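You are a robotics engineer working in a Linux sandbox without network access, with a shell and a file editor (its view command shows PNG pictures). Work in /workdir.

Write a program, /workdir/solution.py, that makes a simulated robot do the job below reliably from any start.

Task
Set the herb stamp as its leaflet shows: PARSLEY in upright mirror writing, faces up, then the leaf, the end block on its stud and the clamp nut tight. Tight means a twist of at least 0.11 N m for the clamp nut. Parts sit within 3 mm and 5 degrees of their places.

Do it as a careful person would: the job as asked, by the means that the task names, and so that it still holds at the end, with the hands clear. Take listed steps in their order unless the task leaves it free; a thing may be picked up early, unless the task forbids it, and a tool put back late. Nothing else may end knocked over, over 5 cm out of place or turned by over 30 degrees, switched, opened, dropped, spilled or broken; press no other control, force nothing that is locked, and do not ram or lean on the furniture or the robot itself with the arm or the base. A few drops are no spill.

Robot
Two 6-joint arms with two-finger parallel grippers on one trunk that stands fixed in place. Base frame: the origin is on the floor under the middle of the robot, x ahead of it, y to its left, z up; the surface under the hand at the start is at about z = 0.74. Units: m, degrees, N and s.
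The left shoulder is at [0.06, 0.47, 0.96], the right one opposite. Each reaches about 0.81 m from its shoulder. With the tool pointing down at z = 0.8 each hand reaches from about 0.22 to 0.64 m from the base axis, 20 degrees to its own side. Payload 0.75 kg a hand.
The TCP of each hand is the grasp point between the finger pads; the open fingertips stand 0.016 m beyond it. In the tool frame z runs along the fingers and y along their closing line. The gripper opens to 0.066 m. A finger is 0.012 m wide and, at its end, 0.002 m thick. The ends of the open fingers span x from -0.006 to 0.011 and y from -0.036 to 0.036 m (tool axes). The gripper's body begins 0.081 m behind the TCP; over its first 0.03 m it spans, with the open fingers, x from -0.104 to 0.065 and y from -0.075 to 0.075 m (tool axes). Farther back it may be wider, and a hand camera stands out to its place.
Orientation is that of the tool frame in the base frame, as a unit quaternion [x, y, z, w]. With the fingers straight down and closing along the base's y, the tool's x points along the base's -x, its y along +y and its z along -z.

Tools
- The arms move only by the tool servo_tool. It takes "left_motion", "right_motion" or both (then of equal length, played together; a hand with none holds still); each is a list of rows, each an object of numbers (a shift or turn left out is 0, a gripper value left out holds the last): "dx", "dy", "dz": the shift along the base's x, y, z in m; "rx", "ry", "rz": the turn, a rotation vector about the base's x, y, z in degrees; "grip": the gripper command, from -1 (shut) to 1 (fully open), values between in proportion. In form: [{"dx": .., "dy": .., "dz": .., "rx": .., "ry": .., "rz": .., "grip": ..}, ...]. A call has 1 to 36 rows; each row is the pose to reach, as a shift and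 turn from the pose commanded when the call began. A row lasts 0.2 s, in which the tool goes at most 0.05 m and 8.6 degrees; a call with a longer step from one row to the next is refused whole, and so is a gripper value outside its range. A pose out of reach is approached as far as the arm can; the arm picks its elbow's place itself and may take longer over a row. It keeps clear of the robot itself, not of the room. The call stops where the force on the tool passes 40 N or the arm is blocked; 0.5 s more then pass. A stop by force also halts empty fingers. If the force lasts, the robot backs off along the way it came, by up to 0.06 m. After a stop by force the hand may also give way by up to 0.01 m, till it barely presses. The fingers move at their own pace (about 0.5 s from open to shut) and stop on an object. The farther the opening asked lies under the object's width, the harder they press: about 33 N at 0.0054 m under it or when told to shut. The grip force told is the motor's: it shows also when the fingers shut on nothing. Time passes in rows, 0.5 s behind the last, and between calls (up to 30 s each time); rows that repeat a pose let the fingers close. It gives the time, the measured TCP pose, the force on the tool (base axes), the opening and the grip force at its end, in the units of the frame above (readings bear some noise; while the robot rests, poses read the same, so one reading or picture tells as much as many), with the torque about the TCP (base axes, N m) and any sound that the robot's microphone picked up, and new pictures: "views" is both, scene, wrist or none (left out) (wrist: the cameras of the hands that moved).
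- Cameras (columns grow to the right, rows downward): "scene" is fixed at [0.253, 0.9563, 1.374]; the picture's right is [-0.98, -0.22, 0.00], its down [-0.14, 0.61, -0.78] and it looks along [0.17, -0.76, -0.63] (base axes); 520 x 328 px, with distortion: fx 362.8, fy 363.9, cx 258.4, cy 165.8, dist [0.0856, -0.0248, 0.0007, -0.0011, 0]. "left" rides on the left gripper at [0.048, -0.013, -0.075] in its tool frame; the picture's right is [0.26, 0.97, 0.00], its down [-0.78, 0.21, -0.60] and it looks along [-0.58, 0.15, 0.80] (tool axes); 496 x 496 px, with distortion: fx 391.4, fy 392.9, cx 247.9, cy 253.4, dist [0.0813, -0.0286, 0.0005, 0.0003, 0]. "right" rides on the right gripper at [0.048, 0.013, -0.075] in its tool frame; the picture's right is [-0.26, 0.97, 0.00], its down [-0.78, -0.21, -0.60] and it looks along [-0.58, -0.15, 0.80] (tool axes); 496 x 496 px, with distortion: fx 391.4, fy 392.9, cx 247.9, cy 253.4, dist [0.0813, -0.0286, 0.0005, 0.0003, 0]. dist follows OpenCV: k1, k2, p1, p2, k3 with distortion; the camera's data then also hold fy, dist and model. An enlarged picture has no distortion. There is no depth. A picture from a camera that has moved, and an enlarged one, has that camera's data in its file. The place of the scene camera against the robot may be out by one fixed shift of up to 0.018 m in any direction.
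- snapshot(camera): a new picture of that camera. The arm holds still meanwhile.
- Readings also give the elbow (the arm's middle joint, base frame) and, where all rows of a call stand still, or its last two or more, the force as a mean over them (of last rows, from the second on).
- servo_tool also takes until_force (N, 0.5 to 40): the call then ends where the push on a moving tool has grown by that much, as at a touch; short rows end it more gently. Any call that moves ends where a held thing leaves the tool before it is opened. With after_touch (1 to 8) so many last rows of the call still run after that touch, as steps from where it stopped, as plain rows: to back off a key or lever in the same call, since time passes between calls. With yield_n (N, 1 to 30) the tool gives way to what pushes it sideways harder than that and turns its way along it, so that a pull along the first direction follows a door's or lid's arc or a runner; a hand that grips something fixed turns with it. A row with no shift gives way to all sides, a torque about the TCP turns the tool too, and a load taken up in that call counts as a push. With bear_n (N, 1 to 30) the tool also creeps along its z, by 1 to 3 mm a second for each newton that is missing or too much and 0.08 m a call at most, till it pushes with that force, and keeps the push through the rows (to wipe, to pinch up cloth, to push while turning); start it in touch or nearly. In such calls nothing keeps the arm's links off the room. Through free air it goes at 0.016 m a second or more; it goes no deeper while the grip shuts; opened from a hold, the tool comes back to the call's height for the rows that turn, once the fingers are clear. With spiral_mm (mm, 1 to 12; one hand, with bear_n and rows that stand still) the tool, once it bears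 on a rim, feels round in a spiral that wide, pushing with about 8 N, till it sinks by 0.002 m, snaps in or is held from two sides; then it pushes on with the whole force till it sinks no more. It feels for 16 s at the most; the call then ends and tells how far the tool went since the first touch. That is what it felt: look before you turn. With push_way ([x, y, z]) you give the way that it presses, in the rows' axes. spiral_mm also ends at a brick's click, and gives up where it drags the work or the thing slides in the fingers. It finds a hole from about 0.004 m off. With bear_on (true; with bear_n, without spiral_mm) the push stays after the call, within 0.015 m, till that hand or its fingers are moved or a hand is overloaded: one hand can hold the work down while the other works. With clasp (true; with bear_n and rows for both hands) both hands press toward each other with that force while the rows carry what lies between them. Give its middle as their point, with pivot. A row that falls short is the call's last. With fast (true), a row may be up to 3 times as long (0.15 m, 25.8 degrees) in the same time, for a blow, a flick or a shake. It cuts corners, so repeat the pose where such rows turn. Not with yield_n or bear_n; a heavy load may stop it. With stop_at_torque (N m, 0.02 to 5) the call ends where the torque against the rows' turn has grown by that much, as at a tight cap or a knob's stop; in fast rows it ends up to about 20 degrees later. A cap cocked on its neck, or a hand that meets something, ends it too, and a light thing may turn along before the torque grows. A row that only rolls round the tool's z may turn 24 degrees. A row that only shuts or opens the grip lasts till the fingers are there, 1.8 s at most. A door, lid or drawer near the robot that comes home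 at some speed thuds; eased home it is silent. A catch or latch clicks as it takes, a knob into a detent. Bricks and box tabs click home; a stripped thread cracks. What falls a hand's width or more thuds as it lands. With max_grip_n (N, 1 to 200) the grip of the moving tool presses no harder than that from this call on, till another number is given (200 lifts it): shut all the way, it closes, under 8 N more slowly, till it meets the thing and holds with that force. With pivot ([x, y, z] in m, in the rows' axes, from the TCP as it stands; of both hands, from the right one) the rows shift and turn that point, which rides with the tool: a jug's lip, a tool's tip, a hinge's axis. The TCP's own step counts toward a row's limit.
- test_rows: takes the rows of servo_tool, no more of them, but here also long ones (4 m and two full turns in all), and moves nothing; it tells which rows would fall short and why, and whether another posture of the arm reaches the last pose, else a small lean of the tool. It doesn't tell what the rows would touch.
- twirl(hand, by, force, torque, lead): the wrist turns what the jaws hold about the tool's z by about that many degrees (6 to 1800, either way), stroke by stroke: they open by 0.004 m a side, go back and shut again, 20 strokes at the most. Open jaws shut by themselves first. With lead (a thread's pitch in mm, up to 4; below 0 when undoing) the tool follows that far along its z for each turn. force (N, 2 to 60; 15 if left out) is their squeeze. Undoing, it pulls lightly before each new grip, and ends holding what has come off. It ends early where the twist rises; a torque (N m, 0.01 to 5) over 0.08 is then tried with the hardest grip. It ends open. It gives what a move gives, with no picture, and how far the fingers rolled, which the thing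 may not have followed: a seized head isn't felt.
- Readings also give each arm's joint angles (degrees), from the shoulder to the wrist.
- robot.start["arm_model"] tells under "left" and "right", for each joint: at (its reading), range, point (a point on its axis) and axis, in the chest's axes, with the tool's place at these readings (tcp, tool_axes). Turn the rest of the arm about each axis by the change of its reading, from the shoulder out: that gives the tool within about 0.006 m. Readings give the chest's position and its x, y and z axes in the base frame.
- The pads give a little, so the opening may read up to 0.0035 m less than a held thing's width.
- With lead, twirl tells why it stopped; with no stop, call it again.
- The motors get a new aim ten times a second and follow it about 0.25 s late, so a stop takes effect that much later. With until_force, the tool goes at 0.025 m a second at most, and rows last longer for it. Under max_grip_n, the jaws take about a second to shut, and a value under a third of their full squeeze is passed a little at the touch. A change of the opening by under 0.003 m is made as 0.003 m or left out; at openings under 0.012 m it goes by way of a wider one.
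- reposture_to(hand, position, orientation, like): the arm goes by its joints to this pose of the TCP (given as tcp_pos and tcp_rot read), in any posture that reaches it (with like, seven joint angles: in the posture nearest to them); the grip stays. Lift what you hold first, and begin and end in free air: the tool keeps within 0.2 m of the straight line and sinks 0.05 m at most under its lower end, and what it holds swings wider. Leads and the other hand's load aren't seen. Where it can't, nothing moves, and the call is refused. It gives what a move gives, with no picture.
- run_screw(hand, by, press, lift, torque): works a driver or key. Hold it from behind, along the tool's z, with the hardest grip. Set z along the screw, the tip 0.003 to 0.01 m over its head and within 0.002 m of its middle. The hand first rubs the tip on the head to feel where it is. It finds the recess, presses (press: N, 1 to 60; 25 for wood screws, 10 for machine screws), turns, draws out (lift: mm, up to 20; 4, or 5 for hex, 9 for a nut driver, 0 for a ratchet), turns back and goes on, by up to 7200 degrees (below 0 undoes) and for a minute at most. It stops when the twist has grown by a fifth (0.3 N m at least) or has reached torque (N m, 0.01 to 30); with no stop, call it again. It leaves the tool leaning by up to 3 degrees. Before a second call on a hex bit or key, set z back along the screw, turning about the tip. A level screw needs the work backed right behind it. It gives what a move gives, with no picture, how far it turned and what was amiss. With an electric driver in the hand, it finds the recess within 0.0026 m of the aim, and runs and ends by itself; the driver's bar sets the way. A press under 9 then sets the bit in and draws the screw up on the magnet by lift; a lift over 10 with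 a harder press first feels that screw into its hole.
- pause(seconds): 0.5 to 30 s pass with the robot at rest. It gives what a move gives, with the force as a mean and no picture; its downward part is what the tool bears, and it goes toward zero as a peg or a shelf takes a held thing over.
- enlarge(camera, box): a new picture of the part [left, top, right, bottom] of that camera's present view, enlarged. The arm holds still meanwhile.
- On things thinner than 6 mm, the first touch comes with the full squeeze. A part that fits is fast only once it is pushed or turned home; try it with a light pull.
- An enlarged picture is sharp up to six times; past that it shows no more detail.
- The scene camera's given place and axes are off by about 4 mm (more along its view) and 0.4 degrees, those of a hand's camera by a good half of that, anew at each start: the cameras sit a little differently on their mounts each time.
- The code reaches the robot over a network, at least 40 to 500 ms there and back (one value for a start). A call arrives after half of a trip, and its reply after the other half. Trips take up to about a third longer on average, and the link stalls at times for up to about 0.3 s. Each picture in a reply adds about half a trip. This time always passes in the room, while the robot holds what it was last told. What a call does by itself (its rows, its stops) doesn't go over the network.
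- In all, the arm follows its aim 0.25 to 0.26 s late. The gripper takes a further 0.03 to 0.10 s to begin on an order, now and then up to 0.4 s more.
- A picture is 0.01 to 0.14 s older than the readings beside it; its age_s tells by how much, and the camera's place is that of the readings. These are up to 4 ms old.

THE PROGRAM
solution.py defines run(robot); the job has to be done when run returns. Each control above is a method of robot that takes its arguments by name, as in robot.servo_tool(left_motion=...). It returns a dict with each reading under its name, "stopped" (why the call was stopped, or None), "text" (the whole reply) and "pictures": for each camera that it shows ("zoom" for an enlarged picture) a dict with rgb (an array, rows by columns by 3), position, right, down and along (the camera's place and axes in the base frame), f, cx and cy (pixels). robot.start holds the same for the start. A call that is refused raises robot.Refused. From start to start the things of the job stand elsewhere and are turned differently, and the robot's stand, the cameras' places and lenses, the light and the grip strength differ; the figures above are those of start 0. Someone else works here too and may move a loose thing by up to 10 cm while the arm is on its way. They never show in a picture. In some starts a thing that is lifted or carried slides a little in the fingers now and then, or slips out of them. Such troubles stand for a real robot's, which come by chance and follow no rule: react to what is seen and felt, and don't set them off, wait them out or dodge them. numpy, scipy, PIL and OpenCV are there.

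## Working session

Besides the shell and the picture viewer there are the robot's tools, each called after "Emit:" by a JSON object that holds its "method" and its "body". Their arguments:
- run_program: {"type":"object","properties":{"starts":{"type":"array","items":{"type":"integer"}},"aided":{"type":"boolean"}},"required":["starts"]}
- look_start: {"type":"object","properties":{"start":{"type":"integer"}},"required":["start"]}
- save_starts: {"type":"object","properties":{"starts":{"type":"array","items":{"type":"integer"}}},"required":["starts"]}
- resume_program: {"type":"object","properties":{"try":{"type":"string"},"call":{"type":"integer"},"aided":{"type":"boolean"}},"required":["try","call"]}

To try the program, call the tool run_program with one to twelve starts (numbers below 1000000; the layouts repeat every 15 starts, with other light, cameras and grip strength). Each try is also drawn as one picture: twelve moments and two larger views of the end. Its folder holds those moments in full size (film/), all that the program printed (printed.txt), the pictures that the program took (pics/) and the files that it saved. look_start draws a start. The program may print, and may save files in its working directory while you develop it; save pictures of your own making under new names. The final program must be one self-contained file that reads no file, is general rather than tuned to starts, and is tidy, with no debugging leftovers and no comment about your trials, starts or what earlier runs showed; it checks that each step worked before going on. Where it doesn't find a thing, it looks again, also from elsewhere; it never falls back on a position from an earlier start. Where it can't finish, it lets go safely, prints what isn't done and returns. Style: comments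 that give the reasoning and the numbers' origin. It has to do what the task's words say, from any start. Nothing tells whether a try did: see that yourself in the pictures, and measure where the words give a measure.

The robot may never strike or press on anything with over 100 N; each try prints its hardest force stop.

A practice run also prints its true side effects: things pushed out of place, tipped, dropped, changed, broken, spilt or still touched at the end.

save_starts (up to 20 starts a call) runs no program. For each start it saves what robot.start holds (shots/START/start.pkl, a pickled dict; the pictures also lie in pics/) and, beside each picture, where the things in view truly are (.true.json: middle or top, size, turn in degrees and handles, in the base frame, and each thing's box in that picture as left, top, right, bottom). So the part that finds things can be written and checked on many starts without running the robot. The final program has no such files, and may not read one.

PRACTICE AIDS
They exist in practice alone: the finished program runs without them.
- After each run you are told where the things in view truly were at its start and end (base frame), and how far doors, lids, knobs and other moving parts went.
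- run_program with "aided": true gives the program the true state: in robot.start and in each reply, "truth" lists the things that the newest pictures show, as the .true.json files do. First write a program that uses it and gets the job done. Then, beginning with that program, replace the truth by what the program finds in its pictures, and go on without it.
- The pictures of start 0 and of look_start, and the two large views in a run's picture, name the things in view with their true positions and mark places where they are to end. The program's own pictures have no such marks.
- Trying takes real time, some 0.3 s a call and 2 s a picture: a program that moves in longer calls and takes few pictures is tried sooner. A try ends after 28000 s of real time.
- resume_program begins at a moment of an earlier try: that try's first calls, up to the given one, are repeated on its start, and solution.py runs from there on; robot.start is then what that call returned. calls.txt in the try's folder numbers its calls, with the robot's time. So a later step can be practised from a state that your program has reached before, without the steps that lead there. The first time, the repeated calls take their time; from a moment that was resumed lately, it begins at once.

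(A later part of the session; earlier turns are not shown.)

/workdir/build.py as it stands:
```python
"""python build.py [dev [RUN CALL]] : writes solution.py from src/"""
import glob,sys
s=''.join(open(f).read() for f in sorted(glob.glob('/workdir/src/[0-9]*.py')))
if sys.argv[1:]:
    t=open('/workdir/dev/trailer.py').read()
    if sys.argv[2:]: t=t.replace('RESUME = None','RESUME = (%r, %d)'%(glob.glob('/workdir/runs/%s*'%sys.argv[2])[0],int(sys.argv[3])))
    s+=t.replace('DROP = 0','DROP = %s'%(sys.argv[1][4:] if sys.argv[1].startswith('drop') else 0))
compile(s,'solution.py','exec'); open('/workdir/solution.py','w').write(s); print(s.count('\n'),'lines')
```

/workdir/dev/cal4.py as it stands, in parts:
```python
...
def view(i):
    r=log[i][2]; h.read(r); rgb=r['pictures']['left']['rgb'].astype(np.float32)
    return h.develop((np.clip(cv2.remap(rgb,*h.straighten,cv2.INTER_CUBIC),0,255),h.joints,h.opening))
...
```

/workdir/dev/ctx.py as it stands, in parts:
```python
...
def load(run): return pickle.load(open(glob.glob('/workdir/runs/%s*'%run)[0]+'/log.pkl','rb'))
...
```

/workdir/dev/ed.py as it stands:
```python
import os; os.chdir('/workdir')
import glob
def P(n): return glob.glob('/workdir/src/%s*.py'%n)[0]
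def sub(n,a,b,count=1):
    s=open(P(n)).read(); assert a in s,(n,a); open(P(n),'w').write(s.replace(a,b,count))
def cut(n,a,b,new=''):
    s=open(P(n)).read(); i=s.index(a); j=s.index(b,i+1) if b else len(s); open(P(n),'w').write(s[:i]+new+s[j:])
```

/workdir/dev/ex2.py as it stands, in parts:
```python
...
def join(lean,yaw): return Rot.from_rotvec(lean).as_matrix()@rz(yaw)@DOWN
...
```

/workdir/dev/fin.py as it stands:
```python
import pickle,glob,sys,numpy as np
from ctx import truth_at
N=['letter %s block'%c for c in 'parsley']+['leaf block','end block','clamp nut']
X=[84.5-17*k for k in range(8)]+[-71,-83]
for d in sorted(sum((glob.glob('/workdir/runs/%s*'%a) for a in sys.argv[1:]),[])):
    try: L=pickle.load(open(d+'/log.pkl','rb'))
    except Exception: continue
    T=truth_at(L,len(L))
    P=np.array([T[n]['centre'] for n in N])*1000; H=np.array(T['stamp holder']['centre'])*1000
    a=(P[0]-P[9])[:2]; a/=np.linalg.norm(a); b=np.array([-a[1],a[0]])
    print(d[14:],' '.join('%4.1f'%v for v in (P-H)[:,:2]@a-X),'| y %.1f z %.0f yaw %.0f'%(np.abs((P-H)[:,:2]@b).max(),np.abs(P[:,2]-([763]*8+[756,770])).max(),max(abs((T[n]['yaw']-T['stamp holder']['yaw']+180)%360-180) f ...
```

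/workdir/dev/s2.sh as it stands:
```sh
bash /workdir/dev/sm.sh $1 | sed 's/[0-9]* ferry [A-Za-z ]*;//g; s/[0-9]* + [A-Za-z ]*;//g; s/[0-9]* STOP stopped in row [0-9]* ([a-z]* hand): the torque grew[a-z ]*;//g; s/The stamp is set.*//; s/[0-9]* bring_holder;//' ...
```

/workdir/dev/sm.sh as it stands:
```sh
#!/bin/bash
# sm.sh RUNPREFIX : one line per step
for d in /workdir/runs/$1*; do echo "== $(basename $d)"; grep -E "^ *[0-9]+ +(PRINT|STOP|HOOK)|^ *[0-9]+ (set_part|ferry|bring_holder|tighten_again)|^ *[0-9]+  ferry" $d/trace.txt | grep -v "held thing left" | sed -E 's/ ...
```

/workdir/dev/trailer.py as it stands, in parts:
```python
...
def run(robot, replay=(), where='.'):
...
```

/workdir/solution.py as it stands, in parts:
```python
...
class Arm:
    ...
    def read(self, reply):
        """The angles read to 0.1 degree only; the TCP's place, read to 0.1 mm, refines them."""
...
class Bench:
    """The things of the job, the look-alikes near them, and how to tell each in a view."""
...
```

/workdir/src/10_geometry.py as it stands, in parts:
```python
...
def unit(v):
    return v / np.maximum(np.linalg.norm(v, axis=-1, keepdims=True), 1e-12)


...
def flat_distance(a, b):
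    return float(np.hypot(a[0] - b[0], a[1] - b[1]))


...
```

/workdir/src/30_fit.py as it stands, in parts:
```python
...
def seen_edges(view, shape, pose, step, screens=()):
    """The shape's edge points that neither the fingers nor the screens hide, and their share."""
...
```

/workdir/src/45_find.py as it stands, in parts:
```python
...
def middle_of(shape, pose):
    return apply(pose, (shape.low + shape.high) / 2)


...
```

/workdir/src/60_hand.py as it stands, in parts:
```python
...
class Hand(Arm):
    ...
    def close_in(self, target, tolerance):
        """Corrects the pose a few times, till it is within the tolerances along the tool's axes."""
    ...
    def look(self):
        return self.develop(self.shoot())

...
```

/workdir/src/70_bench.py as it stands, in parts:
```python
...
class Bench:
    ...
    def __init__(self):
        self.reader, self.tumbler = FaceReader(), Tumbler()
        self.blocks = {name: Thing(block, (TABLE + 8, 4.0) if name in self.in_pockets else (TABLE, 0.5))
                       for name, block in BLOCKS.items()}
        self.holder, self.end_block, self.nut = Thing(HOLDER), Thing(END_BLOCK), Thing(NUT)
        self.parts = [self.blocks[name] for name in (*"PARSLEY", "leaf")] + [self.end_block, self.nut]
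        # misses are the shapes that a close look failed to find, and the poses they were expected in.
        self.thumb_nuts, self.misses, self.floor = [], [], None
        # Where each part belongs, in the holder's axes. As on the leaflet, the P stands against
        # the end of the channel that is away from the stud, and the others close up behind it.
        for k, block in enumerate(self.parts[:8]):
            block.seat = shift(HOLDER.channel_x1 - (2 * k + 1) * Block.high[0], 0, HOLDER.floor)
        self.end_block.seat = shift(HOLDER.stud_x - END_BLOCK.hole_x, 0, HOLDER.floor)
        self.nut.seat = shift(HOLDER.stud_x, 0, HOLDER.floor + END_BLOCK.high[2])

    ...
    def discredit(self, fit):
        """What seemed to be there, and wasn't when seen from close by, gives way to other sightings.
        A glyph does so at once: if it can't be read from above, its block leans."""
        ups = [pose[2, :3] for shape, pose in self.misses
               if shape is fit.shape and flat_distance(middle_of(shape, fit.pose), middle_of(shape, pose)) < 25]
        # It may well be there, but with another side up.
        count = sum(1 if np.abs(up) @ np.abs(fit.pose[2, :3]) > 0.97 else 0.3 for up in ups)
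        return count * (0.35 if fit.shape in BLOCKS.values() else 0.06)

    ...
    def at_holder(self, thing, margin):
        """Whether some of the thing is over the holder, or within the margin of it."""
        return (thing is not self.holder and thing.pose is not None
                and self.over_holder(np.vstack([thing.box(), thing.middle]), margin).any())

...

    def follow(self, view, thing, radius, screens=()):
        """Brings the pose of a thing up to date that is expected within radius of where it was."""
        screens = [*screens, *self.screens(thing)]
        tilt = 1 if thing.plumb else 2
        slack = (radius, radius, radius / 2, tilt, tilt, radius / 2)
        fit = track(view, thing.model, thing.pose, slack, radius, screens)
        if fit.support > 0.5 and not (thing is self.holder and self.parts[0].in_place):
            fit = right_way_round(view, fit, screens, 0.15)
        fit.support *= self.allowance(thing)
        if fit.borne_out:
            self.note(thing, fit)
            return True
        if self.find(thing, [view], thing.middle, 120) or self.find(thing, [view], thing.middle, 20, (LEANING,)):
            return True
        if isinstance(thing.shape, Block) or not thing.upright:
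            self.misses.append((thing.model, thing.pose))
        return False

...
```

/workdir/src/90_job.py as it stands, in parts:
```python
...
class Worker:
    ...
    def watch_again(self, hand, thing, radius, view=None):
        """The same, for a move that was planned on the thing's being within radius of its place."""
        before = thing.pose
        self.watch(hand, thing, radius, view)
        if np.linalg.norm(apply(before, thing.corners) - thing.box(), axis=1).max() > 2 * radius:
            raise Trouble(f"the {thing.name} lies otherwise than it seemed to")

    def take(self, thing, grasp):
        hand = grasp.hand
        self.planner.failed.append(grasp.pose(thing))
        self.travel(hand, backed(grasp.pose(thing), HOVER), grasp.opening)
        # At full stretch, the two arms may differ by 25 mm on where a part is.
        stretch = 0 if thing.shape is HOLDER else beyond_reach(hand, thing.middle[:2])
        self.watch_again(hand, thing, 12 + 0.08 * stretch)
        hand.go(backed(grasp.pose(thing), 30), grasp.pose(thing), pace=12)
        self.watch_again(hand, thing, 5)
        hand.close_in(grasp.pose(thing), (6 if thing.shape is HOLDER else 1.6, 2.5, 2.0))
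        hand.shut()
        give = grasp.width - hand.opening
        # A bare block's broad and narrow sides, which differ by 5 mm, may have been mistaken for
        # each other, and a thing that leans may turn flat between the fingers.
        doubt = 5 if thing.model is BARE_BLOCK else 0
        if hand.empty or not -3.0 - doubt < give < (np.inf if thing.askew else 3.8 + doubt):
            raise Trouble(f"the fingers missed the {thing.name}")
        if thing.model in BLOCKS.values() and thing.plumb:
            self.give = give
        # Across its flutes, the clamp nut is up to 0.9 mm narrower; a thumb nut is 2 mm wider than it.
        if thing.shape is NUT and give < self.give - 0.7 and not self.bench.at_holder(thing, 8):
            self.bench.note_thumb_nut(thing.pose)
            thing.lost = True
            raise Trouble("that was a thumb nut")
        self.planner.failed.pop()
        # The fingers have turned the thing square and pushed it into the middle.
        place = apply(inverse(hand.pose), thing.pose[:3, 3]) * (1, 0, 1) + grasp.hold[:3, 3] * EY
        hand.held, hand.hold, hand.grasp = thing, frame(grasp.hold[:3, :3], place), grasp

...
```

```bash
cd /workdir/dev && cat replay.py; cat > _e.py <<'E'
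from ed import *
sub('70','''    def follow(self, view, thing, radius, screens=()):
''','''    def hidden(self, view, thing):
        """Whether blocks that stand in front of the thing hide a third of its edges or more."""
        blocks = [(block.shape, block.pose) for block in self.blocks.values() if block is not thing and not block.lost]
        whole, left = (seen_edges(view, thing.model, thing.pose, 1.5, screens)[1] for screens in ((), blocks))
        return not self.at_holder(thing, 8) and whole - left > 0.33

    def follow(self, view, thing, radius, screens=()):
''')
sub('70','''            self.misses.append((thing.model, thing.pose))
''','''            self.misses.append((thing.model, thing.pose, unit(view.eye - thing.middle)[2] > 0.6))
''')
sub('70','''        ups = [pose[2, :3] for shape, pose in self.misses
               if shape is fit.shape and flat_distance(middle_of(shape, fit.pose), middle_of(shape, pose)) < 25]
        # It may well be there, but with another side up.
        count = sum(1 if np.abs(up) @ np.abs(fit.pose[2, :3]) > 0.97 else 0.3 for up in ups)
''','''        # A look from the side tells less, and so does one that expected another side to be up.
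        count = sum(1 if from_above and np.abs(pose[2, :3]) @ np.abs(fit.pose[2, :3]) > 0.97 else 0.3
                    for shape, pose, from_above in self.misses
                    if shape is fit.shape and flat_distance(middle_of(shape, fit.pose), middle_of(shape, pose)) < 25)
''')
sub('70','''        # misses are the shapes that a close look failed to find, and the poses they were expected in.
''','''        # misses tell of close looks that failed: the shape, its expected pose, and whether from above.
''')
sub('90','''        self.watch_again(hand, thing, 5)
        hand.close_in(''','''        # If a leaning hand has a neighbour before its camera now, the first look has to do.
        if not self.bench.hidden(view := hand.look(), thing):
            self.watch_again(hand, thing, 5, view)
        hand.close_in(''')
E
python _e.py; cat trailer.py | sed -n 1,200p | grep -n "wrap\|for name\|setattr" | head -20
```

```text
"""python replay.py RUN : runs the present sources against that run's log; trace in /workdir/tmp/re"""
import glob,sys,pickle
exec(compile(''.join(open(f).read() for f in sorted(glob.glob('/workdir/src/[0-9]*.py')))+open('/workdir/dev/trailer.py').read(),'/workdir/solution.py','exec'))
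run(None,pickle.load(open(glob.glob('/workdir/runs/%s*'%sys.argv[1])[0]+'/log.pkl','rb')),'/workdir/tmp/re')
49:    @functools.wraps(f)
60:    setattr(cls, name, g)
```

```bash
cd /workdir/dev && cat > rh.py <<'E'
import glob,sys,pickle
exec(compile(''.join(open(f).read() for f in sorted(glob.glob('/workdir/src/[0-9]*.py')))+open('/workdir/dev/trailer.py').read(),'/workdir/solution.py','exec'))
from builtins import print as say
out=[]
def hid(self,view,thing):
    blocks = [(block.shape, block.pose) for block in self.blocks.values() if block is not thing and not block.lost]
    whole, left = (seen_edges(view, thing.model, thing.pose, 1.5, screens)[1] for screens in ((), blocks))
    out.append('%s:%.2f/e%.2f'%(thing.name[:4],whole-left,unit(view.eye-thing.middle)[2])); return False
Bench.hidden=hid
try: run(None,pickle.load(open(glob.glob('/workdir/runs/%s*'%sys.argv[1])[0]+'/log.pkl','rb')),'/workdir/tmp/re'+sys.argv[2])
except BaseException as e: out.append(repr(e)[:60])
say(sys.argv[1],' '.join(out))
E
export OMP_NUM_THREADS=1; ( (for r in 064_start332 064_start339 061_start317; do timeout 280 python rh.py $r a | tail -1; done) & (for r in 064_start334 064_start333 064_start341; do timeout 280 python rh.py $r b | tail -1; done); wait) 2>&1 | cut -c1-600
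```

```text
064_start332 hold:0.00/e0.88 P:0.00/e0.87 P:0.00/e0.88 A:0.00/e0.68 A:0.00/e0.88 R:0.23/e0.34
064_start334 hold:0.00/e0.88 P:0.00/e0.81 P:0.00/e0.88 A:0.00/e0.82 A:0.00/e0.89 R:0.00/e0.23 R:0.00/e0.88 S:0.00/e0.45 S:0.00/e0.88 L:0.00/e0.65 L:0.00/e0.88 E:0.00/e0.59 E:0.00/e0.89 Y:0.00/e0.81 Y:0.00/e0.89 leaf:0.00/e0.37 leaf:0.00/e0.88 end :0.00/e0.88 clam:0.00/e0.88
064_start339 P:0.25/e0.41 P:0.00/e0.87 A:0.00/e0.41 A:0.00/e0.87 R:0.00/e0.80 R:0.00/e0.87 S:0.00/e0.79 S:0.00/e0.88 L:0.00/e0.73 L:0.00/e0.88 E:0.01/e0.18 E:0.00/e0.88 Y:0.00/e0.56 Y:0.00/e0.88 leaf:0.00/e0.87 end :0.00/e0.98 end :0.00/e0.88 clam:0.00/e0.87
064_start333 end :0.00/e0.88 hold:0.00/e0.87 P:0.00/e0.41 P:0.00/e0.88 A:0.00/e0.35 A:0.00/e0.88 R:0.00/e0.42 R:0.00/e0.88 S:0.00/e0.99 S:0.00/e0.88 L:0.00/e0.88 E:0.00/e0.34 E:0.00/e0.89 Y:0.00/e0.88 leaf:0.00/e0.88 end :0.00/e0.88 clam:0.00/e0.88
061_start317 hold:0.00/e0.87 P:0.00/e0.83
064_start341 hold:0.00/e0.67 P:0.00/e0.87 A:0.00/e0.35 A:0.00/e0.88 R:0.03/e0.39 R:0.00/e0.88 S:0.00/e0.88 L:0.00/e0.88 E:0.00/e0.87 E:0.00/e0.88 Y:0.00/e0.63 Y:0.00/e0.88 leaf:0.00/e0.88 leaf:0.00/e0.88 end :0.00/e0.83 end :0.00/e0.87 clam:0.00/e0.41 clam:0.00/e0.88
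```

```bash
cd /workdir/dev && cat > _e.py <<'E'
from ed import *
cut('70','    def hidden(self, view, thing):','    def follow(self, view','''    def hidden(self, view, thing):
        """Whether a loose or spare block hides more than a corner of the thing."""
        blocks = [(block.shape, block.pose) for block in self.blocks.values()
                  if block is not thing and not block.lost and not self.at_holder(block, 0)]
        whole, left = (seen_edges(view, thing.model, thing.pose, 1.5, screens)[1] for screens in ((), blocks))
        return whole - left > 0.15

''')
E
python _e.py; cd ..; awk 'length>120' src/*.py; python build.py dev; rm -rf snap/src_065; cp -r src snap/src_065; rm -rf runs/00[3-9]* runs/01* runs/02* runs/03*
```

```text
2677 lines
```

Emit:
{"method": "run_program", "body": {"starts": [332,287,347,362,354,369,345,348,349,350,351], "aided": true}}

```text
start 332: the program ran to its end; ended at 1307 s after 472 calls; force stops 0; side effects: none; picture: runs/065_start332/film.png
truly, at the start (base frame, m): stamp holder middle [0.396, -0.064, 0.758], turned -164.0 degrees; letter e block middle [0.427, 0.174, 0.755], turned -78.0 degrees; letter s block middle [0.493, 0.341, 0.755], turned -112.0 degrees; letter a block middle [0.602, -0.142, 0.762], turned -51.0 degrees; letter p block middle [0.403, 0.253, 0.755], turned -110.0 degrees; leaf block middle [0.543, -0.06, 0.755], turned 155.0 degrees; letter y block middle [0.441, -0.168, 0.755], turned 87.0 degrees; letter r block middle [0.646, 0.08, 0.755], turned 172.0 degrees; letter l block middle [0.69, 0.17, 0.755], turned 34.0 degrees; end block middle [0.332, 0.039, 0.748], turned 90.0 degrees; clamp nut middle [0.49, -0.297, 0.746], turned -120.0 degrees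; letter f block middle [0.487, 0.213, 0.763], turned -90.0 degrees; letter t block middle [0.539, 0.129, 0.763], turned -90.0 degrees; letter board middle [0.539, 0.15, 0.746], turned -90.0 degrees; letter b block middle [0.591, 0.171, 0.763], turned -90.0 degrees; letter v block middle [0.591, 0.087, 0.763], turned -90.0 degrees
truly, at the end (base frame, m): stamp holder middle [0.383, -0.098, 0.758], turned 172.0 degrees; letter e block middle [0.383, -0.098, 0.763], turned 172.0 degrees; letter s block middle [0.35, -0.094, 0.763], turned 172.0 degrees; letter a block middle [0.316, -0.089, 0.763], turned 172.0 degrees; letter p block middle [0.299, -0.086, 0.763], turned 172.0 degrees; leaf block middle [0.417, -0.103, 0.763], turned 172.0 degrees; letter y block middle [0.4, -0.101, 0.763], turned 172.0 degrees; letter r block middle [0.333, -0.091, 0.763], turned 172.0 degrees; letter l block middle [0.367, -0.096, 0.763], turned 172.0 degrees; end block middle [0.453, -0.108, 0.756], turned 171.0 degrees; clamp nut middle [0.465, -0.11, 0.77], turned 24.0 degrees; bridge bar middle [0.439, -0.555, 0.746], turned -87.0 degrees; ribbon die middle [0.449, -0.71, 0.747], turned -90.0 degrees; clover die middle [0.459, -0.79, 0.747], turned -90.0 degrees; piston middle [0.541, -0.755, 0.753], turned -90.0 degrees; thumb nut middle [0.514, -0.41, 0.747], turned -90.0 degrees
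The stamp is set, and the clamp nut took a twist of 0.19 N m.
calls 473 sim 1306 real 875 cpu 115

start 287: the program ran to its end; ended at 1246 s after 467 calls; force stops 0; side effects: none; picture: runs/065_start287/film.png
truly, at the start (base frame, m): stamp holder middle [0.396, -0.064, 0.758], turned -164.0 degrees; letter e block middle [0.427, 0.174, 0.755], turned -78.0 degrees; letter a block middle [0.602, -0.142, 0.762], turned -51.0 degrees; letter p block middle [0.403, 0.253, 0.755], turned -110.0 degrees; leaf block middle [0.543, -0.06, 0.755], turned 155.0 degrees; letter y block middle [0.441, -0.168, 0.755], turned 87.0 degrees; letter r block middle [0.646, 0.08, 0.755], turned 172.0 degrees; letter l block middle [0.69, 0.17, 0.755], turned 34.0 degrees; end block middle [0.332, 0.039, 0.748], turned 90.0 degrees; clamp nut middle [0.49, -0.297, 0.746], turned -120.0 degrees; letter f block middle [0.487, 0.213, 0.763], turned -90.0 degrees; letter t block middle [0.539, 0.129, 0.763], turned -90.0 degrees; letter board middle [0.539, 0.15, 0.746], turned -90.0 degrees; letter b block middle [0.591, 0.171, 0.763], turned -90.0 degrees; letter v block middle [0.591, 0.087, 0.763], turned -90.0 degrees; thumb nut middle [0.444, -0.42, 0.747], turned -90.0 degrees
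truly, at the end (base frame, m): stamp holder middle [0.378, -0.099, 0.758], turned 170.0 degrees; letter e block middle [0.379, -0.099, 0.763], turned 170.0 degrees; letter s block middle [0.345, -0.093, 0.763], turned 170.0 degrees; letter a block middle [0.312, -0.087, 0.763], turned 170.0 degrees; letter p block middle [0.295, -0.084, 0.763], turned 170.0 degrees; leaf block middle [0.413, -0.104, 0.763], turned 170.0 degrees; letter y block middle [0.396, -0.102, 0.763], turned 170.0 degrees; letter r block middle [0.328, -0.09, 0.763], turned 170.0 degrees; letter l block middle [0.362, -0.096, 0.763], turned 170.0 degrees; end block middle [0.448, -0.11, 0.756], turned 170.0 degrees; clamp nut middle [0.46, -0.112, 0.77], turned 36.0 degrees; bridge bar middle [0.439, -0.555, 0.746], turned -87.0 degrees; ribbon die middle [0.449, -0.71, 0.747], turned -90.0 degrees; thumb nut middle [0.444, -0.42, 0.747], turned -90.0 degrees; clover die middle [0.459, -0.79, 0.747], turned -90.0 degrees; piston middle [0.541, -0.755, 0.753], turned -90.0 degrees
The stamp is set, and the clamp nut took a twist of 0.23 N m.
calls 468 sim 1246 real 857 cpu 112

start 347: the program ran to its end; ended at 1230 s after 454 calls; force stops 0; side effects: none; picture: runs/065_start347/film.png
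truly, at the start (base frame, m): stamp holder middle [0.396, -0.064, 0.758], turned -164.0 degrees; letter e block middle [0.427, 0.174, 0.755], turned -78.0 degrees; letter s block middle [0.493, 0.341, 0.755], turned -112.0 degrees; letter a block middle [0.602, -0.142, 0.762], turned -51.0 degrees; letter p block middle [0.403, 0.253, 0.755], turned -110.0 degrees; leaf block middle [0.543, -0.06, 0.755], turned 155.0 degrees; letter y block middle [0.441, -0.168, 0.755], turned 87.0 degrees; letter r block middle [0.646, 0.08, 0.755], turned 172.0 degrees; letter l block middle [0.69, 0.17, 0.755], turned 34.0 degrees; end block middle [0.332, 0.039, 0.748], turned 90.0 degrees; clamp nut middle [0.49, -0.297, 0.746], turned -120.0 degrees; letter f block middle [0.487, 0.213, 0.763], turned -90.0 degrees; letter t block middle [0.539, 0.129, 0.763], turned -90.0 degrees; letter board middle [0.539, 0.15, 0.746], turned -90.0 degrees; letter b block middle [0.591, 0.171, 0.763], turned -90.0 degrees; letter v block middle [0.591, 0.087, 0.763], turned -90.0 degrees
truly, at the end (base frame, m): stamp holder middle [0.382, -0.111, 0.758], turned -177.0 degrees; letter e block middle [0.383, -0.111, 0.763], turned -177.0 degrees; letter s block middle [0.349, -0.113, 0.763], turned -177.0 degrees; letter a block middle [0.315, -0.115, 0.763], turned -177.0 degrees; leaf block middle [0.417, -0.109, 0.763], turned -177.0 degrees; letter y block middle [0.4, -0.11, 0.763], turned -177.0 degrees; letter r block middle [0.332, -0.114, 0.763], turned -177.0 degrees; letter l block middle [0.366, -0.112, 0.763], turned -177.0 degrees; end block middle [0.452, -0.107, 0.756], turned -177.0 degrees; clamp nut middle [0.465, -0.106, 0.77], turned 57.0 degrees; bridge bar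 middle [0.439, -0.555, 0.746], turned -87.0 degrees; ribbon die middle [0.449, -0.71, 0.747], turned -90.0 degrees; clover die middle [0.459, -0.79, 0.747], turned -90.0 degrees; piston middle [0.541, -0.755, 0.753], turned -90.0 degrees; square die middle [0.464, -0.87, 0.747], turned -90.0 degrees; extruder barrel middle [0.629, -0.72, 0.78], turned -90.0 degrees
The stamp is set, and the clamp nut took a twist of 0.27 N m.
calls 455 sim 1229 real 850 cpu 109

start 362: the program ran to its end; ended at 1139 s after 465 calls; force stops 0; side effects: none; picture: runs/065_start362/film.png
truly, at the start (base frame, m): stamp holder middle [0.396, -0.064, 0.758], turned -164.0 degrees; letter e block middle [0.427, 0.174, 0.755], turned -78.0 degrees; letter s block middle [0.493, 0.341, 0.755], turned -112.0 degrees; letter a block middle [0.602, -0.142, 0.762], turned -51.0 degrees; letter p block middle [0.403, 0.253, 0.755], turned -110.0 degrees; leaf block middle [0.543, -0.06, 0.755], turned 155.0 degrees; letter y block middle [0.441, -0.168, 0.755], turned 87.0 degrees; letter r block middle [0.646, 0.08, 0.755], turned 172.0 degrees; letter l block middle [0.69, 0.17, 0.755], turned 34.0 degrees; end block middle [0.332, 0.039, 0.748], turned 90.0 degrees; clamp nut middle [0.49, -0.297, 0.746], turned -120.0 degrees; letter f block middle [0.487, 0.213, 0.763], turned -90.0 degrees; letter t block middle [0.539, 0.129, 0.763], turned -90.0 degrees; letter board middle [0.539, 0.15, 0.746], turned -90.0 degrees; letter b block middle [0.591, 0.171, 0.763], turned -90.0 degrees; letter v block middle [0.591, 0.087, 0.763], turned -90.0 degrees
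truly, at the end (base frame, m): stamp holder middle [0.38, -0.103, 0.758], turned 171.0 degrees; letter e block middle [0.381, -0.104, 0.763], turned 171.0 degrees; letter s block middle [0.347, -0.098, 0.763], turned 171.0 degrees; letter a block middle [0.313, -0.093, 0.763], turned 171.0 degrees; letter p block middle [0.297, -0.089, 0.763], turned 171.0 degrees; leaf block middle [0.416, -0.109, 0.763], turned 170.0 degrees; letter y block middle [0.397, -0.106, 0.763], turned 171.0 degrees; letter r block middle [0.33, -0.095, 0.763], turned 171.0 degrees; letter l block middle [0.364, -0.101, 0.763], turned 171.0 degrees; end block middle [0.45, -0.115, 0.756], turned 170.0 degrees; clamp nut middle [0.462, -0.117, 0.77], turned 36.0 degrees; bridge bar middle [0.439, -0.555, 0.746], turned -87.0 degrees; ribbon die middle [0.449, -0.71, 0.747], turned -90.0 degrees; thumb nut middle [0.444, -0.42, 0.747], turned -90.0 degrees; clover die middle [0.459, -0.79, 0.747], turned -90.0 degrees; piston middle [0.541, -0.755, 0.753], turned -90.0 degrees
The stamp is set, and the clamp nut took a twist of 0.25 N m.
calls 466 sim 1139 real 841 cpu 115

start 354: the program ran to its end; ended at 1246 s after 496 calls; force stops 0; side effects: none; picture: runs/065_start354/film.png
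truly, at the start (base frame, m): stamp holder middle [0.379, -0.039, 0.758], turned 149.0 degrees; letter e block middle [0.616, 0.005, 0.755], turned -88.0 degrees; letter s block middle [0.541, 0.328, 0.755], turned 13.0 degrees; letter a block middle [0.656, 0.106, 0.755], turned 19.0 degrees; letter p block middle [0.687, 0.226, 0.755], turned -81.0 degrees; leaf block middle [0.532, -0.178, 0.755], turned 130.0 degrees; letter y block middle [0.682, 0.293, 0.755], turned -134.0 degrees; letter r block middle [0.349, 0.059, 0.755], turned -47.0 degrees; letter l block middle [0.297, 0.11, 0.755], turned -109.0 degrees; end block middle [0.538, -0.073, 0.748], turned -168.0 degrees; clamp nut middle [0.499, -0.29, 0.746], turned 117.0 degrees; ribbon die middle [0.449, -0.71, 0.747], turned -90.0 degrees; bridge bar middle [0.439, -0.555, 0.746], turned -87.0 degrees; clover die middle [0.459, -0.79, 0.747], turned -90.0 degrees; piston middle [0.541, -0.755, 0.753], turned -90.0 degrees; square die middle [0.464, -0.87, 0.747], turned -90.0 degrees
truly, at the end (base frame, m): stamp holder middle [0.376, -0.042, 0.758], turned 146.0 degrees; letter e block middle [0.376, -0.042, 0.763], turned 146.0 degrees; letter s block middle [0.348, -0.024, 0.763], turned 146.0 degrees; letter a block middle [0.32, -0.005, 0.763], turned 146.0 degrees; letter p block middle [0.305, 0.004, 0.763], turned 146.0 degrees; leaf block middle [0.405, -0.061, 0.763], turned 146.0 degrees; letter y block middle [0.391, -0.052, 0.763], turned 146.0 degrees; letter r block middle [0.334, -0.014, 0.763], turned 146.0 degrees; letter l block middle [0.362, -0.033, 0.763], turned 146.0 degrees; end block middle [0.435, -0.081, 0.756], turned 146.0 degrees; clamp nut middle [0.445, -0.088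, 0.77], turned -113.0 degrees; bridge bar middle [0.439, -0.555, 0.746], turned -87.0 degrees; ribbon die middle [0.449, -0.71, 0.747], turned -90.0 degrees; thumb nut middle [0.444, -0.42, 0.747], turned -90.0 degrees; clover die middle [0.459, -0.79, 0.747], turned -90.0 degrees; thumb nut middle [0.514, -0.41, 0.747], turned -90.0 degrees
The stamp is set, and the clamp nut took a twist of 0.26 N m.
calls 497 sim 1246 real 881 cpu 120

start 369: the program ran to its end; ended at 1184 s after 471 calls; force stops 0; side effects: none; picture: runs/065_start369/film.png
truly, at the start (base frame, m): stamp holder middle [0.379, -0.039, 0.758], turned 149.0 degrees; letter e block middle [0.616, 0.005, 0.755], turned -88.0 degrees; letter s block middle [0.541, 0.328, 0.755], turned 13.0 degrees; letter a block middle [0.656, 0.106, 0.755], turned 19.0 degrees; letter p block middle [0.687, 0.226, 0.755], turned -81.0 degrees; leaf block middle [0.532, -0.178, 0.755], turned 130.0 degrees; letter y block middle [0.682, 0.293, 0.755], turned -134.0 degrees; letter r block middle [0.349, 0.059, 0.755], turned -47.0 degrees; letter l block middle [0.297, 0.11, 0.755], turned -109.0 degrees; end block middle [0.538, -0.073, 0.748], turned -168.0 degrees; clamp nut middle [0.499, -0.29, 0.746], turned 117.0 degrees; letter f block middle [0.487, 0.213, 0.763], turned -90.0 degrees; letter t block middle [0.539, 0.129, 0.763], turned -90.0 degrees; letter board middle [0.539, 0.15, 0.746], turned -90.0 degrees; letter v block middle [0.591, 0.087, 0.763], turned -90.0 degrees; herb marker middle [0.659, -0.115, 0.743], turned -86.0 degrees
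truly, at the end (base frame, m): stamp holder middle [0.378, -0.041, 0.758], turned 148.0 degrees; letter e block middle [0.379, -0.041, 0.763], turned 147.0 degrees; letter s block middle [0.35, -0.023, 0.763], turned 148.0 degrees; letter a block middle [0.321, -0.005, 0.763], turned 148.0 degrees; letter p block middle [0.306, 0.004, 0.763], turned 148.0 degrees; leaf block middle [0.409, -0.06, 0.763], turned 148.0 degrees; letter y block middle [0.393, -0.05, 0.763], turned 148.0 degrees; letter r block middle [0.335, -0.014, 0.763], turned 148.0 degrees; letter l block middle [0.364, -0.032, 0.763], turned 148.0 degrees; end block middle [0.439, -0.078, 0.756], turned 147.0 degrees; clamp nut middle [0.448, -0.085, 0.77], turned -109.0 degrees; bridge bar middle [0.439, -0.555, 0.746], turned -87.0 degrees; ribbon die middle [0.449, -0.71, 0.747], turned -90.0 degrees; thumb nut middle [0.444, -0.42, 0.747], turned -90.0 degrees; clover die middle [0.459, -0.79, 0.747], turned -90.0 degrees; thumb nut middle [0.514, -0.41, 0.747], turned -90.0 degrees
The stamp is set, and the clamp nut took a twist of 0.23 N m.
calls 472 sim 1184 real 843 cpu 114

start 345: the program ran to its end; ended at 1025 s after 406 calls; force stops 0; side effects: none; picture: runs/065_start345/film.png
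truly, at the start (base frame, m): stamp holder middle [0.312, 0.169, 0.758], turned -68.0 degrees; letter e block middle [0.596, 0.322, 0.755], turned 114.0 degrees; letter s block middle [0.563, 0.14, 0.755], turned 133.0 degrees; letter a block middle [0.551, 0.321, 0.755], turned -51.0 degrees; letter p block middle [0.635, 0.216, 0.762], turned -150.0 degrees; leaf block middle [0.503, 0.617, 0.755], turned -22.0 degrees; letter y block middle [0.432, 0.089, 0.755], turned 146.0 degrees; letter r block middle [0.489, 0.276, 0.755], turned 113.0 degrees; letter l block middle [0.538, 0.21, 0.755], turned -138.0 degrees; end block middle [0.481, 0.178, 0.748], turned 108.0 degrees; clamp nut middle [0.496, -0.024, 0.746], turned -22.0 degrees; letter t block middle [0.539, 0.429, 0.763], turned -90.0 degrees; thumb nut middle [0.444, -0.12, 0.747], turned -90.0 degrees; letter v block middle [0.591, 0.387, 0.763], turned -90.0 degrees; letter board middle [0.539, 0.45, 0.746], turned -90.0 degrees; letter f block middle [0.487, 0.513, 0.763], turned -90.0 degrees
truly, at the end (base frame, m): stamp holder middle [0.313, 0.166, 0.758], turned -67.0 degrees; letter e block middle [0.313, 0.167, 0.763], turned -67.0 degrees; letter s block middle [0.326, 0.135, 0.763], turned -67.0 degrees; letter a block middle [0.339, 0.104, 0.763], turned -67.0 degrees; letter p block middle [0.346, 0.088, 0.763], turned -67.0 degrees; leaf block middle [0.3, 0.198, 0.763], turned -67.0 degrees; letter y block middle [0.307, 0.182, 0.763], turned -67.0 degrees; letter r block middle [0.333, 0.119, 0.763], turned -67.0 degrees; letter l block middle [0.319, 0.151, 0.763], turned -67.0 degrees; end block middle [0.286, 0.232, 0.756], turned -68.0 degrees; clamp nut middle [0.281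, 0.242, 0.77], turned -93.0 degrees; square die middle [0.464, -0.57, 0.747], turned -90.0 degrees; letter f block middle [0.487, 0.513, 0.763], turned -90.0 degrees; clover die middle [0.459, -0.49, 0.747], turned -90.0 degrees; letter t block middle [0.539, 0.429, 0.763], turned -90.0 degrees; letter board middle [0.539, 0.45, 0.746], turned -90.0 degrees
The stamp is set, and the clamp nut took a twist of 0.18 N m.
calls 407 sim 1024 real 807 cpu 108

start 348: the program ran to its end; ended at 1141 s after 446 calls; force stops 0; side effects: none; picture: runs/065_start348/film.png
truly, at the start (base frame, m): stamp holder middle [0.373, -0.034, 0.758], turned 15.0 degrees; letter e block middle [0.77, 0.401, 0.755], turned 93.0 degrees; letter s block middle [0.582, 0.121, 0.755], turned 75.0 degrees; letter a block middle [0.657, 0.107, 0.755], turned 134.0 degrees; letter p block middle [0.564, 0.057, 0.755], turned 13.0 degrees; leaf block middle [0.429, 0.321, 0.755], turned -29.0 degrees; letter y block middle [0.354, 0.199, 0.755], turned 16.0 degrees; letter r block middle [0.706, 0.337, 0.755], turned -153.0 degrees; letter l block middle [0.379, 0.324, 0.755], turned -140.0 degrees; end block middle [0.399, 0.106, 0.748], turned -77.0 degrees; clamp nut middle [0.564, 0.173, 0.746], turned -60.0 degrees; letter f block middle [0.537, 0.363, 0.763], turned -90.0 degrees; letter t block middle [0.589, 0.279, 0.763], turned -90.0 degrees; thumb nut middle [0.564, -0.26, 0.747], turned -90.0 degrees; letter board middle [0.589, 0.3, 0.746], turned -90.0 degrees; letter v block middle [0.641, 0.237, 0.763], turned -90.0 degrees
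truly, at the end (base frame, m): stamp holder middle [0.369, 0.028, 0.758], turned 37.0 degrees; letter e block middle [0.369, 0.027, 0.763], turned 36.0 degrees; letter s block middle [0.396, 0.047, 0.763], turned 36.0 degrees; letter a block middle [0.423, 0.068, 0.763], turned 36.0 degrees; letter p block middle [0.437, 0.078, 0.763], turned 36.0 degrees; leaf block middle [0.341, 0.007, 0.763], turned 36.0 degrees; letter y block middle [0.355, 0.017, 0.763], turned 36.0 degrees; letter r block middle [0.41, 0.057, 0.763], turned 36.0 degrees; letter l block middle [0.382, 0.037, 0.763], turned 36.0 degrees; end block middle [0.313, -0.014, 0.756], turned 36.0 degrees; clamp nut middle [0.303, -0.022, 0.77], turned 144.0 degrees; ribbon die middle [0.499, -0.56, 0.747], turned -90.0 degrees; clover die middle [0.509, -0.64, 0.747], turned -90.0 degrees; square die middle [0.514, -0.72, 0.747], turned -90.0 degrees; bridge bar middle [0.489, -0.405, 0.746], turned -87.0 degrees; piston middle [0.591, -0.605, 0.753], turned -90.0 degrees
The stamp is set, and the clamp nut took a twist of 0.23 N m.
calls 447 sim 1140 real 858 cpu 114

start 349: the program ran to its end; ended at 1184 s after 467 calls; force stops 0; side effects: none; picture: runs/065_start349/film.png
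truly, at the start (base frame, m): stamp holder middle [0.421, -0.127, 0.758], turned 54.0 degrees; letter e block middle [0.48, 0.019, 0.755], turned -106.0 degrees; letter s block middle [0.54, -0.02, 0.755], turned 97.0 degrees; letter a block middle [0.403, 0.25, 0.755], turned 26.0 degrees; letter p block middle [0.382, 0.14, 0.755], turned 60.0 degrees; leaf block middle [0.585, -0.03, 0.755], turned -172.0 degrees; letter y block middle [0.443, 0.31, 0.755], turned -89.0 degrees; letter r block middle [0.741, 0.21, 0.755], turned 173.0 degrees; letter l block middle [0.595, -0.114, 0.755], turned 108.0 degrees; end block middle [0.551, -0.184, 0.748], turned 88.0 degrees; clamp nut middle [0.461, -0.301, 0.746], turned -90.0 degrees; letter f block middle [0.487, 0.213, 0.763], turned -90.0 degrees; letter t block middle [0.539, 0.129, 0.763], turned -90.0 degrees; letter board middle [0.539, 0.15, 0.746], turned -90.0 degrees; letter v block middle [0.591, 0.087, 0.763], turned -90.0 degrees; letter b block middle [0.591, 0.171, 0.763], turned -90.0 degrees
truly, at the end (base frame, m): stamp holder middle [0.386, -0.175, 0.758], turned 42.0 degrees; letter e block middle [0.385, -0.176, 0.763], turned 42.0 degrees; letter s block middle [0.41, -0.153, 0.763], turned 42.0 degrees; letter a block middle [0.435, -0.13, 0.763], turned 42.0 degrees; letter p block middle [0.448, -0.118, 0.763], turned 42.0 degrees; leaf block middle [0.359, -0.2, 0.763], turned 42.0 degrees; letter y block middle [0.372, -0.188, 0.763], turned 42.0 degrees; letter r block middle [0.423, -0.141, 0.763], turned 42.0 degrees; letter l block middle [0.398, -0.164, 0.763], turned 42.0 degrees; end block middle [0.333, -0.223, 0.756], turned 42.0 degrees; clamp nut middle [0.324, -0.231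, 0.77], turned -60.0 degrees; bridge bar middle [0.439, -0.555, 0.746], turned -87.0 degrees; ribbon die middle [0.449, -0.71, 0.747], turned -90.0 degrees; thumb nut middle [0.444, -0.42, 0.747], turned -90.0 degrees; clover die middle [0.459, -0.79, 0.747], turned -90.0 degrees; piston middle [0.541, -0.755, 0.753], turned -90.0 degrees
The stamp is set, and the clamp nut took a twist of 0.22 N m.
calls 468 sim 1184 real 891 cpu 123

start 350: the program ran to its end; ended at 1373 s after 507 calls; force stops 0; side effects: none; picture: runs/065_start350/film.png
truly, at the start (base frame, m): stamp holder middle [0.545, -0.002, 0.758], turned -95.0 degrees; letter e block middle [0.343, 0.355, 0.755], turned -5.0 degrees; letter s block middle [0.333, 0.13, 0.755], turned -160.0 degrees; letter a block middle [0.681, 0.263, 0.755], turned -127.0 degrees; letter p block middle [0.518, 0.226, 0.755], turned -151.0 degrees; leaf block middle [0.447, 0.036, 0.755], turned 129.0 degrees; letter y block middle [0.347, 0.178, 0.755], turned 163.0 degrees; letter r block middle [0.417, 0.351, 0.755], turned 3.0 degrees; letter l block middle [0.581, 0.153, 0.748], turned 35.0 degrees; end block middle [0.395, 0.293, 0.748], turned -36.0 degrees; clamp nut middle [0.487, -0.136, 0.746], turned -166.0 degrees; letter t block middle [0.539, 0.329, 0.763], turned -90.0 degrees; letter v block middle [0.591, 0.287, 0.763], turned -90.0 degrees; letter board middle [0.539, 0.35, 0.746], turned -90.0 degrees; letter f block middle [0.487, 0.413, 0.763], turned -90.0 degrees; herb marker middle [0.619, 0.115, 0.743], turned -89.0 degrees
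truly, at the end (base frame, m): stamp holder middle [0.447, 0.13, 0.758], turned -119.0 degrees; letter e block middle [0.447, 0.131, 0.763], turned -119.0 degrees; letter s block middle [0.431, 0.101, 0.763], turned -119.0 degrees; letter a block middle [0.414, 0.071, 0.763], turned -119.0 degrees; letter p block middle [0.406, 0.056, 0.763], turned -119.0 degrees; leaf block middle [0.463, 0.161, 0.763], turned -119.0 degrees; letter y block middle [0.455, 0.146, 0.763], turned -119.0 degrees; letter r block middle [0.423, 0.086, 0.763], turned -119.0 degrees; letter l block middle [0.439, 0.116, 0.763], turned -119.0 degrees; end block middle [0.481, 0.193, 0.756], turned -119.0 degrees; clamp nut middle [0.487, 0.203, 0.77], turned 63.0 degrees; clover die middle [0.459, -0.59, 0.747], turned -90.0 degrees; ribbon die middle [0.449, -0.51, 0.747], turned -90.0 degrees; square die middle [0.464, -0.67, 0.747], turned -90.0 degrees; piston middle [0.541, -0.555, 0.753], turned -90.0 degrees; letter f block middle [0.487, 0.413, 0.763], turned -90.0 degrees
The stamp is set, and the clamp nut took a twist of 0.21 N m.
calls 508 sim 1372 real 1102 cpu 242

start 351: the program ran to its end; ended at 1036 s after 423 calls; force stops 0; side effects: none; picture: runs/065_start351/film.png
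truly, at the start (base frame, m): stamp holder middle [0.358, -0.041, 0.758], turned 176.0 degrees; letter e block middle [0.651, 0.271, 0.755], turned -145.0 degrees; letter s block middle [0.495, 0.067, 0.755], turned 135.0 degrees; letter a block middle [0.348, 0.146, 0.755], turned 154.0 degrees; letter p block middle [0.442, 0.151, 0.755], turned 99.0 degrees; leaf block middle [0.486, 0.461, 0.755], turned 50.0 degrees; letter y block middle [0.299, 0.232, 0.755], turned 22.0 degrees; letter r block middle [0.402, 0.059, 0.755], turned -55.0 degrees; letter l block middle [0.343, 0.079, 0.755], turned -132.0 degrees; end block middle [0.536, -0.023, 0.748], turned 13.0 degrees; clamp nut middle [0.559, 0.047, 0.746], turned -42.0 degrees; letter f block middle [0.487, 0.363, 0.763], turned -90.0 degrees; letter t block middle [0.539, 0.279, 0.763], turned -90.0 degrees; letter board middle [0.539, 0.3, 0.746], turned -90.0 degrees; letter v block middle [0.591, 0.237, 0.763], turned -90.0 degrees; letter b block middle [0.591, 0.321, 0.763], turned -90.0 degrees
truly, at the end (base frame, m): stamp holder middle [0.36, 0.034, 0.758], turned -148.0 degrees; letter e block middle [0.36, 0.035, 0.763], turned -148.0 degrees; letter s block middle [0.332, 0.016, 0.763], turned -148.0 degrees; letter a block middle [0.303, -0.002, 0.763], turned -148.0 degrees; letter p block middle [0.288, -0.011, 0.763], turned -148.0 degrees; leaf block middle [0.389, 0.053, 0.763], turned -148.0 degrees; letter y block middle [0.374, 0.044, 0.763], turned -148.0 degrees; letter r block middle [0.317, 0.007, 0.763], turned -148.0 degrees; letter l block middle [0.346, 0.025, 0.763], turned -148.0 degrees; end block middle [0.42, 0.072, 0.756], turned -148.0 degrees; clamp nut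 middle [0.43, 0.078, 0.77], turned 140.0 degrees; ribbon die middle [0.449, -0.56, 0.747], turned -90.0 degrees; clover die middle [0.459, -0.64, 0.747], turned -90.0 degrees; square die middle [0.464, -0.72, 0.747], turned -90.0 degrees; bridge bar middle [0.439, -0.405, 0.746], turned -87.0 degrees; piston middle [0.541, -0.605, 0.753], turned -90.0 degrees
The stamp is set, and the clamp nut took a twist of 0.24 N m.
calls 424 sim 1036 real 823 cpu 110
```

```bash
cd /workdir; bash dev/s2.sh 065 2>&1 | tail -80; diff -rq src snap/src_065; diff -r snap/src_063 src | head -80
```

```text
065_start287	 463 
065_start332	 193 !S is not where it was;195 ? S;468 
065_start345	 128 !S is not where it was;130 ? S;245 !holder is not where it was;253 ? holder;403 
065_start347	 450 
065_start348	 303 !leaf is not where it was;303 ? leaf;443 
065_start349	 43 !holder lies otherwise than it seemed to;45 bring_holder;464 
065_start350	 71 ? L;125 !leaf is not where it was;125 ? leaf;127 bring_holder;141 bring_holder;268 ? L;504 
065_start351	 49 !R lies otherwise than it seemed to;49 bring_holder;419 
065_start354	 362 !end block is not where it was;362 ? end block;476 tighten_again;492 
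065_start362	 461 
065_start369	 241 !a pose is out of reach;467 
065_start287 -0.2 -0.4  0.3  0.0 -0.2 -0.5 -0.7 -0.8  0.1 -0.0 | y 0.9 z 0 yaw 0
065_start332  0.4  0.1 -0.0 -0.3 -0.4  0.5  0.2  0.1  0.3  0.1 | y 0.8 z 0 yaw 1
065_start345  0.2 -0.3  0.6  0.1 -0.3 -0.4  0.4 -0.0 -0.3  0.5 | y 0.8 z 0 yaw 1
065_start347 -0.4 -0.4 -0.4 -0.4 -0.5 -0.5 -0.5 -0.6  0.9 -0.1 | y 0.5 z 0 yaw 0
065_start348 -0.1 -0.3 -0.3 -0.5 -0.7 -0.1 -0.3 -0.5  1.0  0.2 | y 1.3 z 0 yaw 1
065_start349 -0.3 -1.0 -0.3 -0.9 -0.2 -0.9 -1.6 -2.3 -0.5 -0.5 | y 0.4 z 0 yaw 0
065_start350  0.1  0.1 -0.4 -0.4 -0.4 -0.4 -0.4 -0.4 -0.6 -0.2 | y 0.9 z 0 yaw 0
065_start351  0.4 -0.1  0.3 -0.2  0.1 -0.0  0.3 -0.2 -0.0  0.3 | y 1.0 z 0 yaw 0
065_start354  0.1 -0.4 -0.0 -0.2  0.1  0.5 -0.5 -0.2  0.3  0.1 | y 0.5 z 0 yaw 0
065_start362 -0.3  0.2  0.1 -0.1 -0.4 -0.7  0.2 -2.0 -0.0 -0.2 | y 1.4 z 0 yaw 1
065_start369  0.4 -0.1  0.3 -0.2  0.1 -0.3  0.0 -1.9 -0.3  0.3 | y 1.0 z 0 yaw 1
diff -r snap/src_063/70_bench.py src/70_bench.py
173c173
<         # misses are the shapes that a close look failed to find, and the poses they were expected in.
---
>         # misses tell of close looks that failed: the shape, its expected pose, and whether from above.
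309,312c309,312
<         ups = [pose[2, :3] for shape, pose in self.misses
<                if shape is fit.shape and flat_distance(middle_of(shape, fit.pose), middle_of(shape, pose)) < 25]
<         # It may well be there, but with another side up.
<         count = sum(1 if np.abs(up) @ np.abs(fit.pose[2, :3]) > 0.97 else 0.3 for up in ups)
---
>         # A look from the side tells less, and so does one that expected another side to be up.
>         count = sum(1 if from_above and np.abs(pose[2, :3]) @ np.abs(fit.pose[2, :3]) > 0.97 else 0.3
>                     for shape, pose, from_above in self.misses
>                     if shape is fit.shape and flat_distance(middle_of(shape, fit.pose), middle_of(shape, pose)) < 25)
355a356,362
>     def hidden(self, view, thing):
>         """Whether a loose or spare block hides more than a corner of the thing."""
>         blocks = [(block.shape, block.pose) for block in self.blocks.values()
>                   if block is not thing and not block.lost and not self.at_holder(block, 0)]
>         whole, left = (seen_edges(view, thing.model, thing.pose, 1.5, screens)[1] for screens in ((), blocks))
>         return whole - left > 0.15
> 
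371c378
<             self.misses.append((thing.model, thing.pose))
---
>             self.misses.append((thing.model, thing.pose, unit(view.eye - thing.middle)[2] > 0.6))
diff -r snap/src_063/90_job.py src/90_job.py
130c130,132
<         self.watch_again(hand, thing, 5)
---
>         # If a leaning hand has a neighbour before its camera now, the first look has to do.
>         if not self.bench.hidden(view := hand.look(), thing):
>             self.watch_again(hand, thing, 5, view)
```

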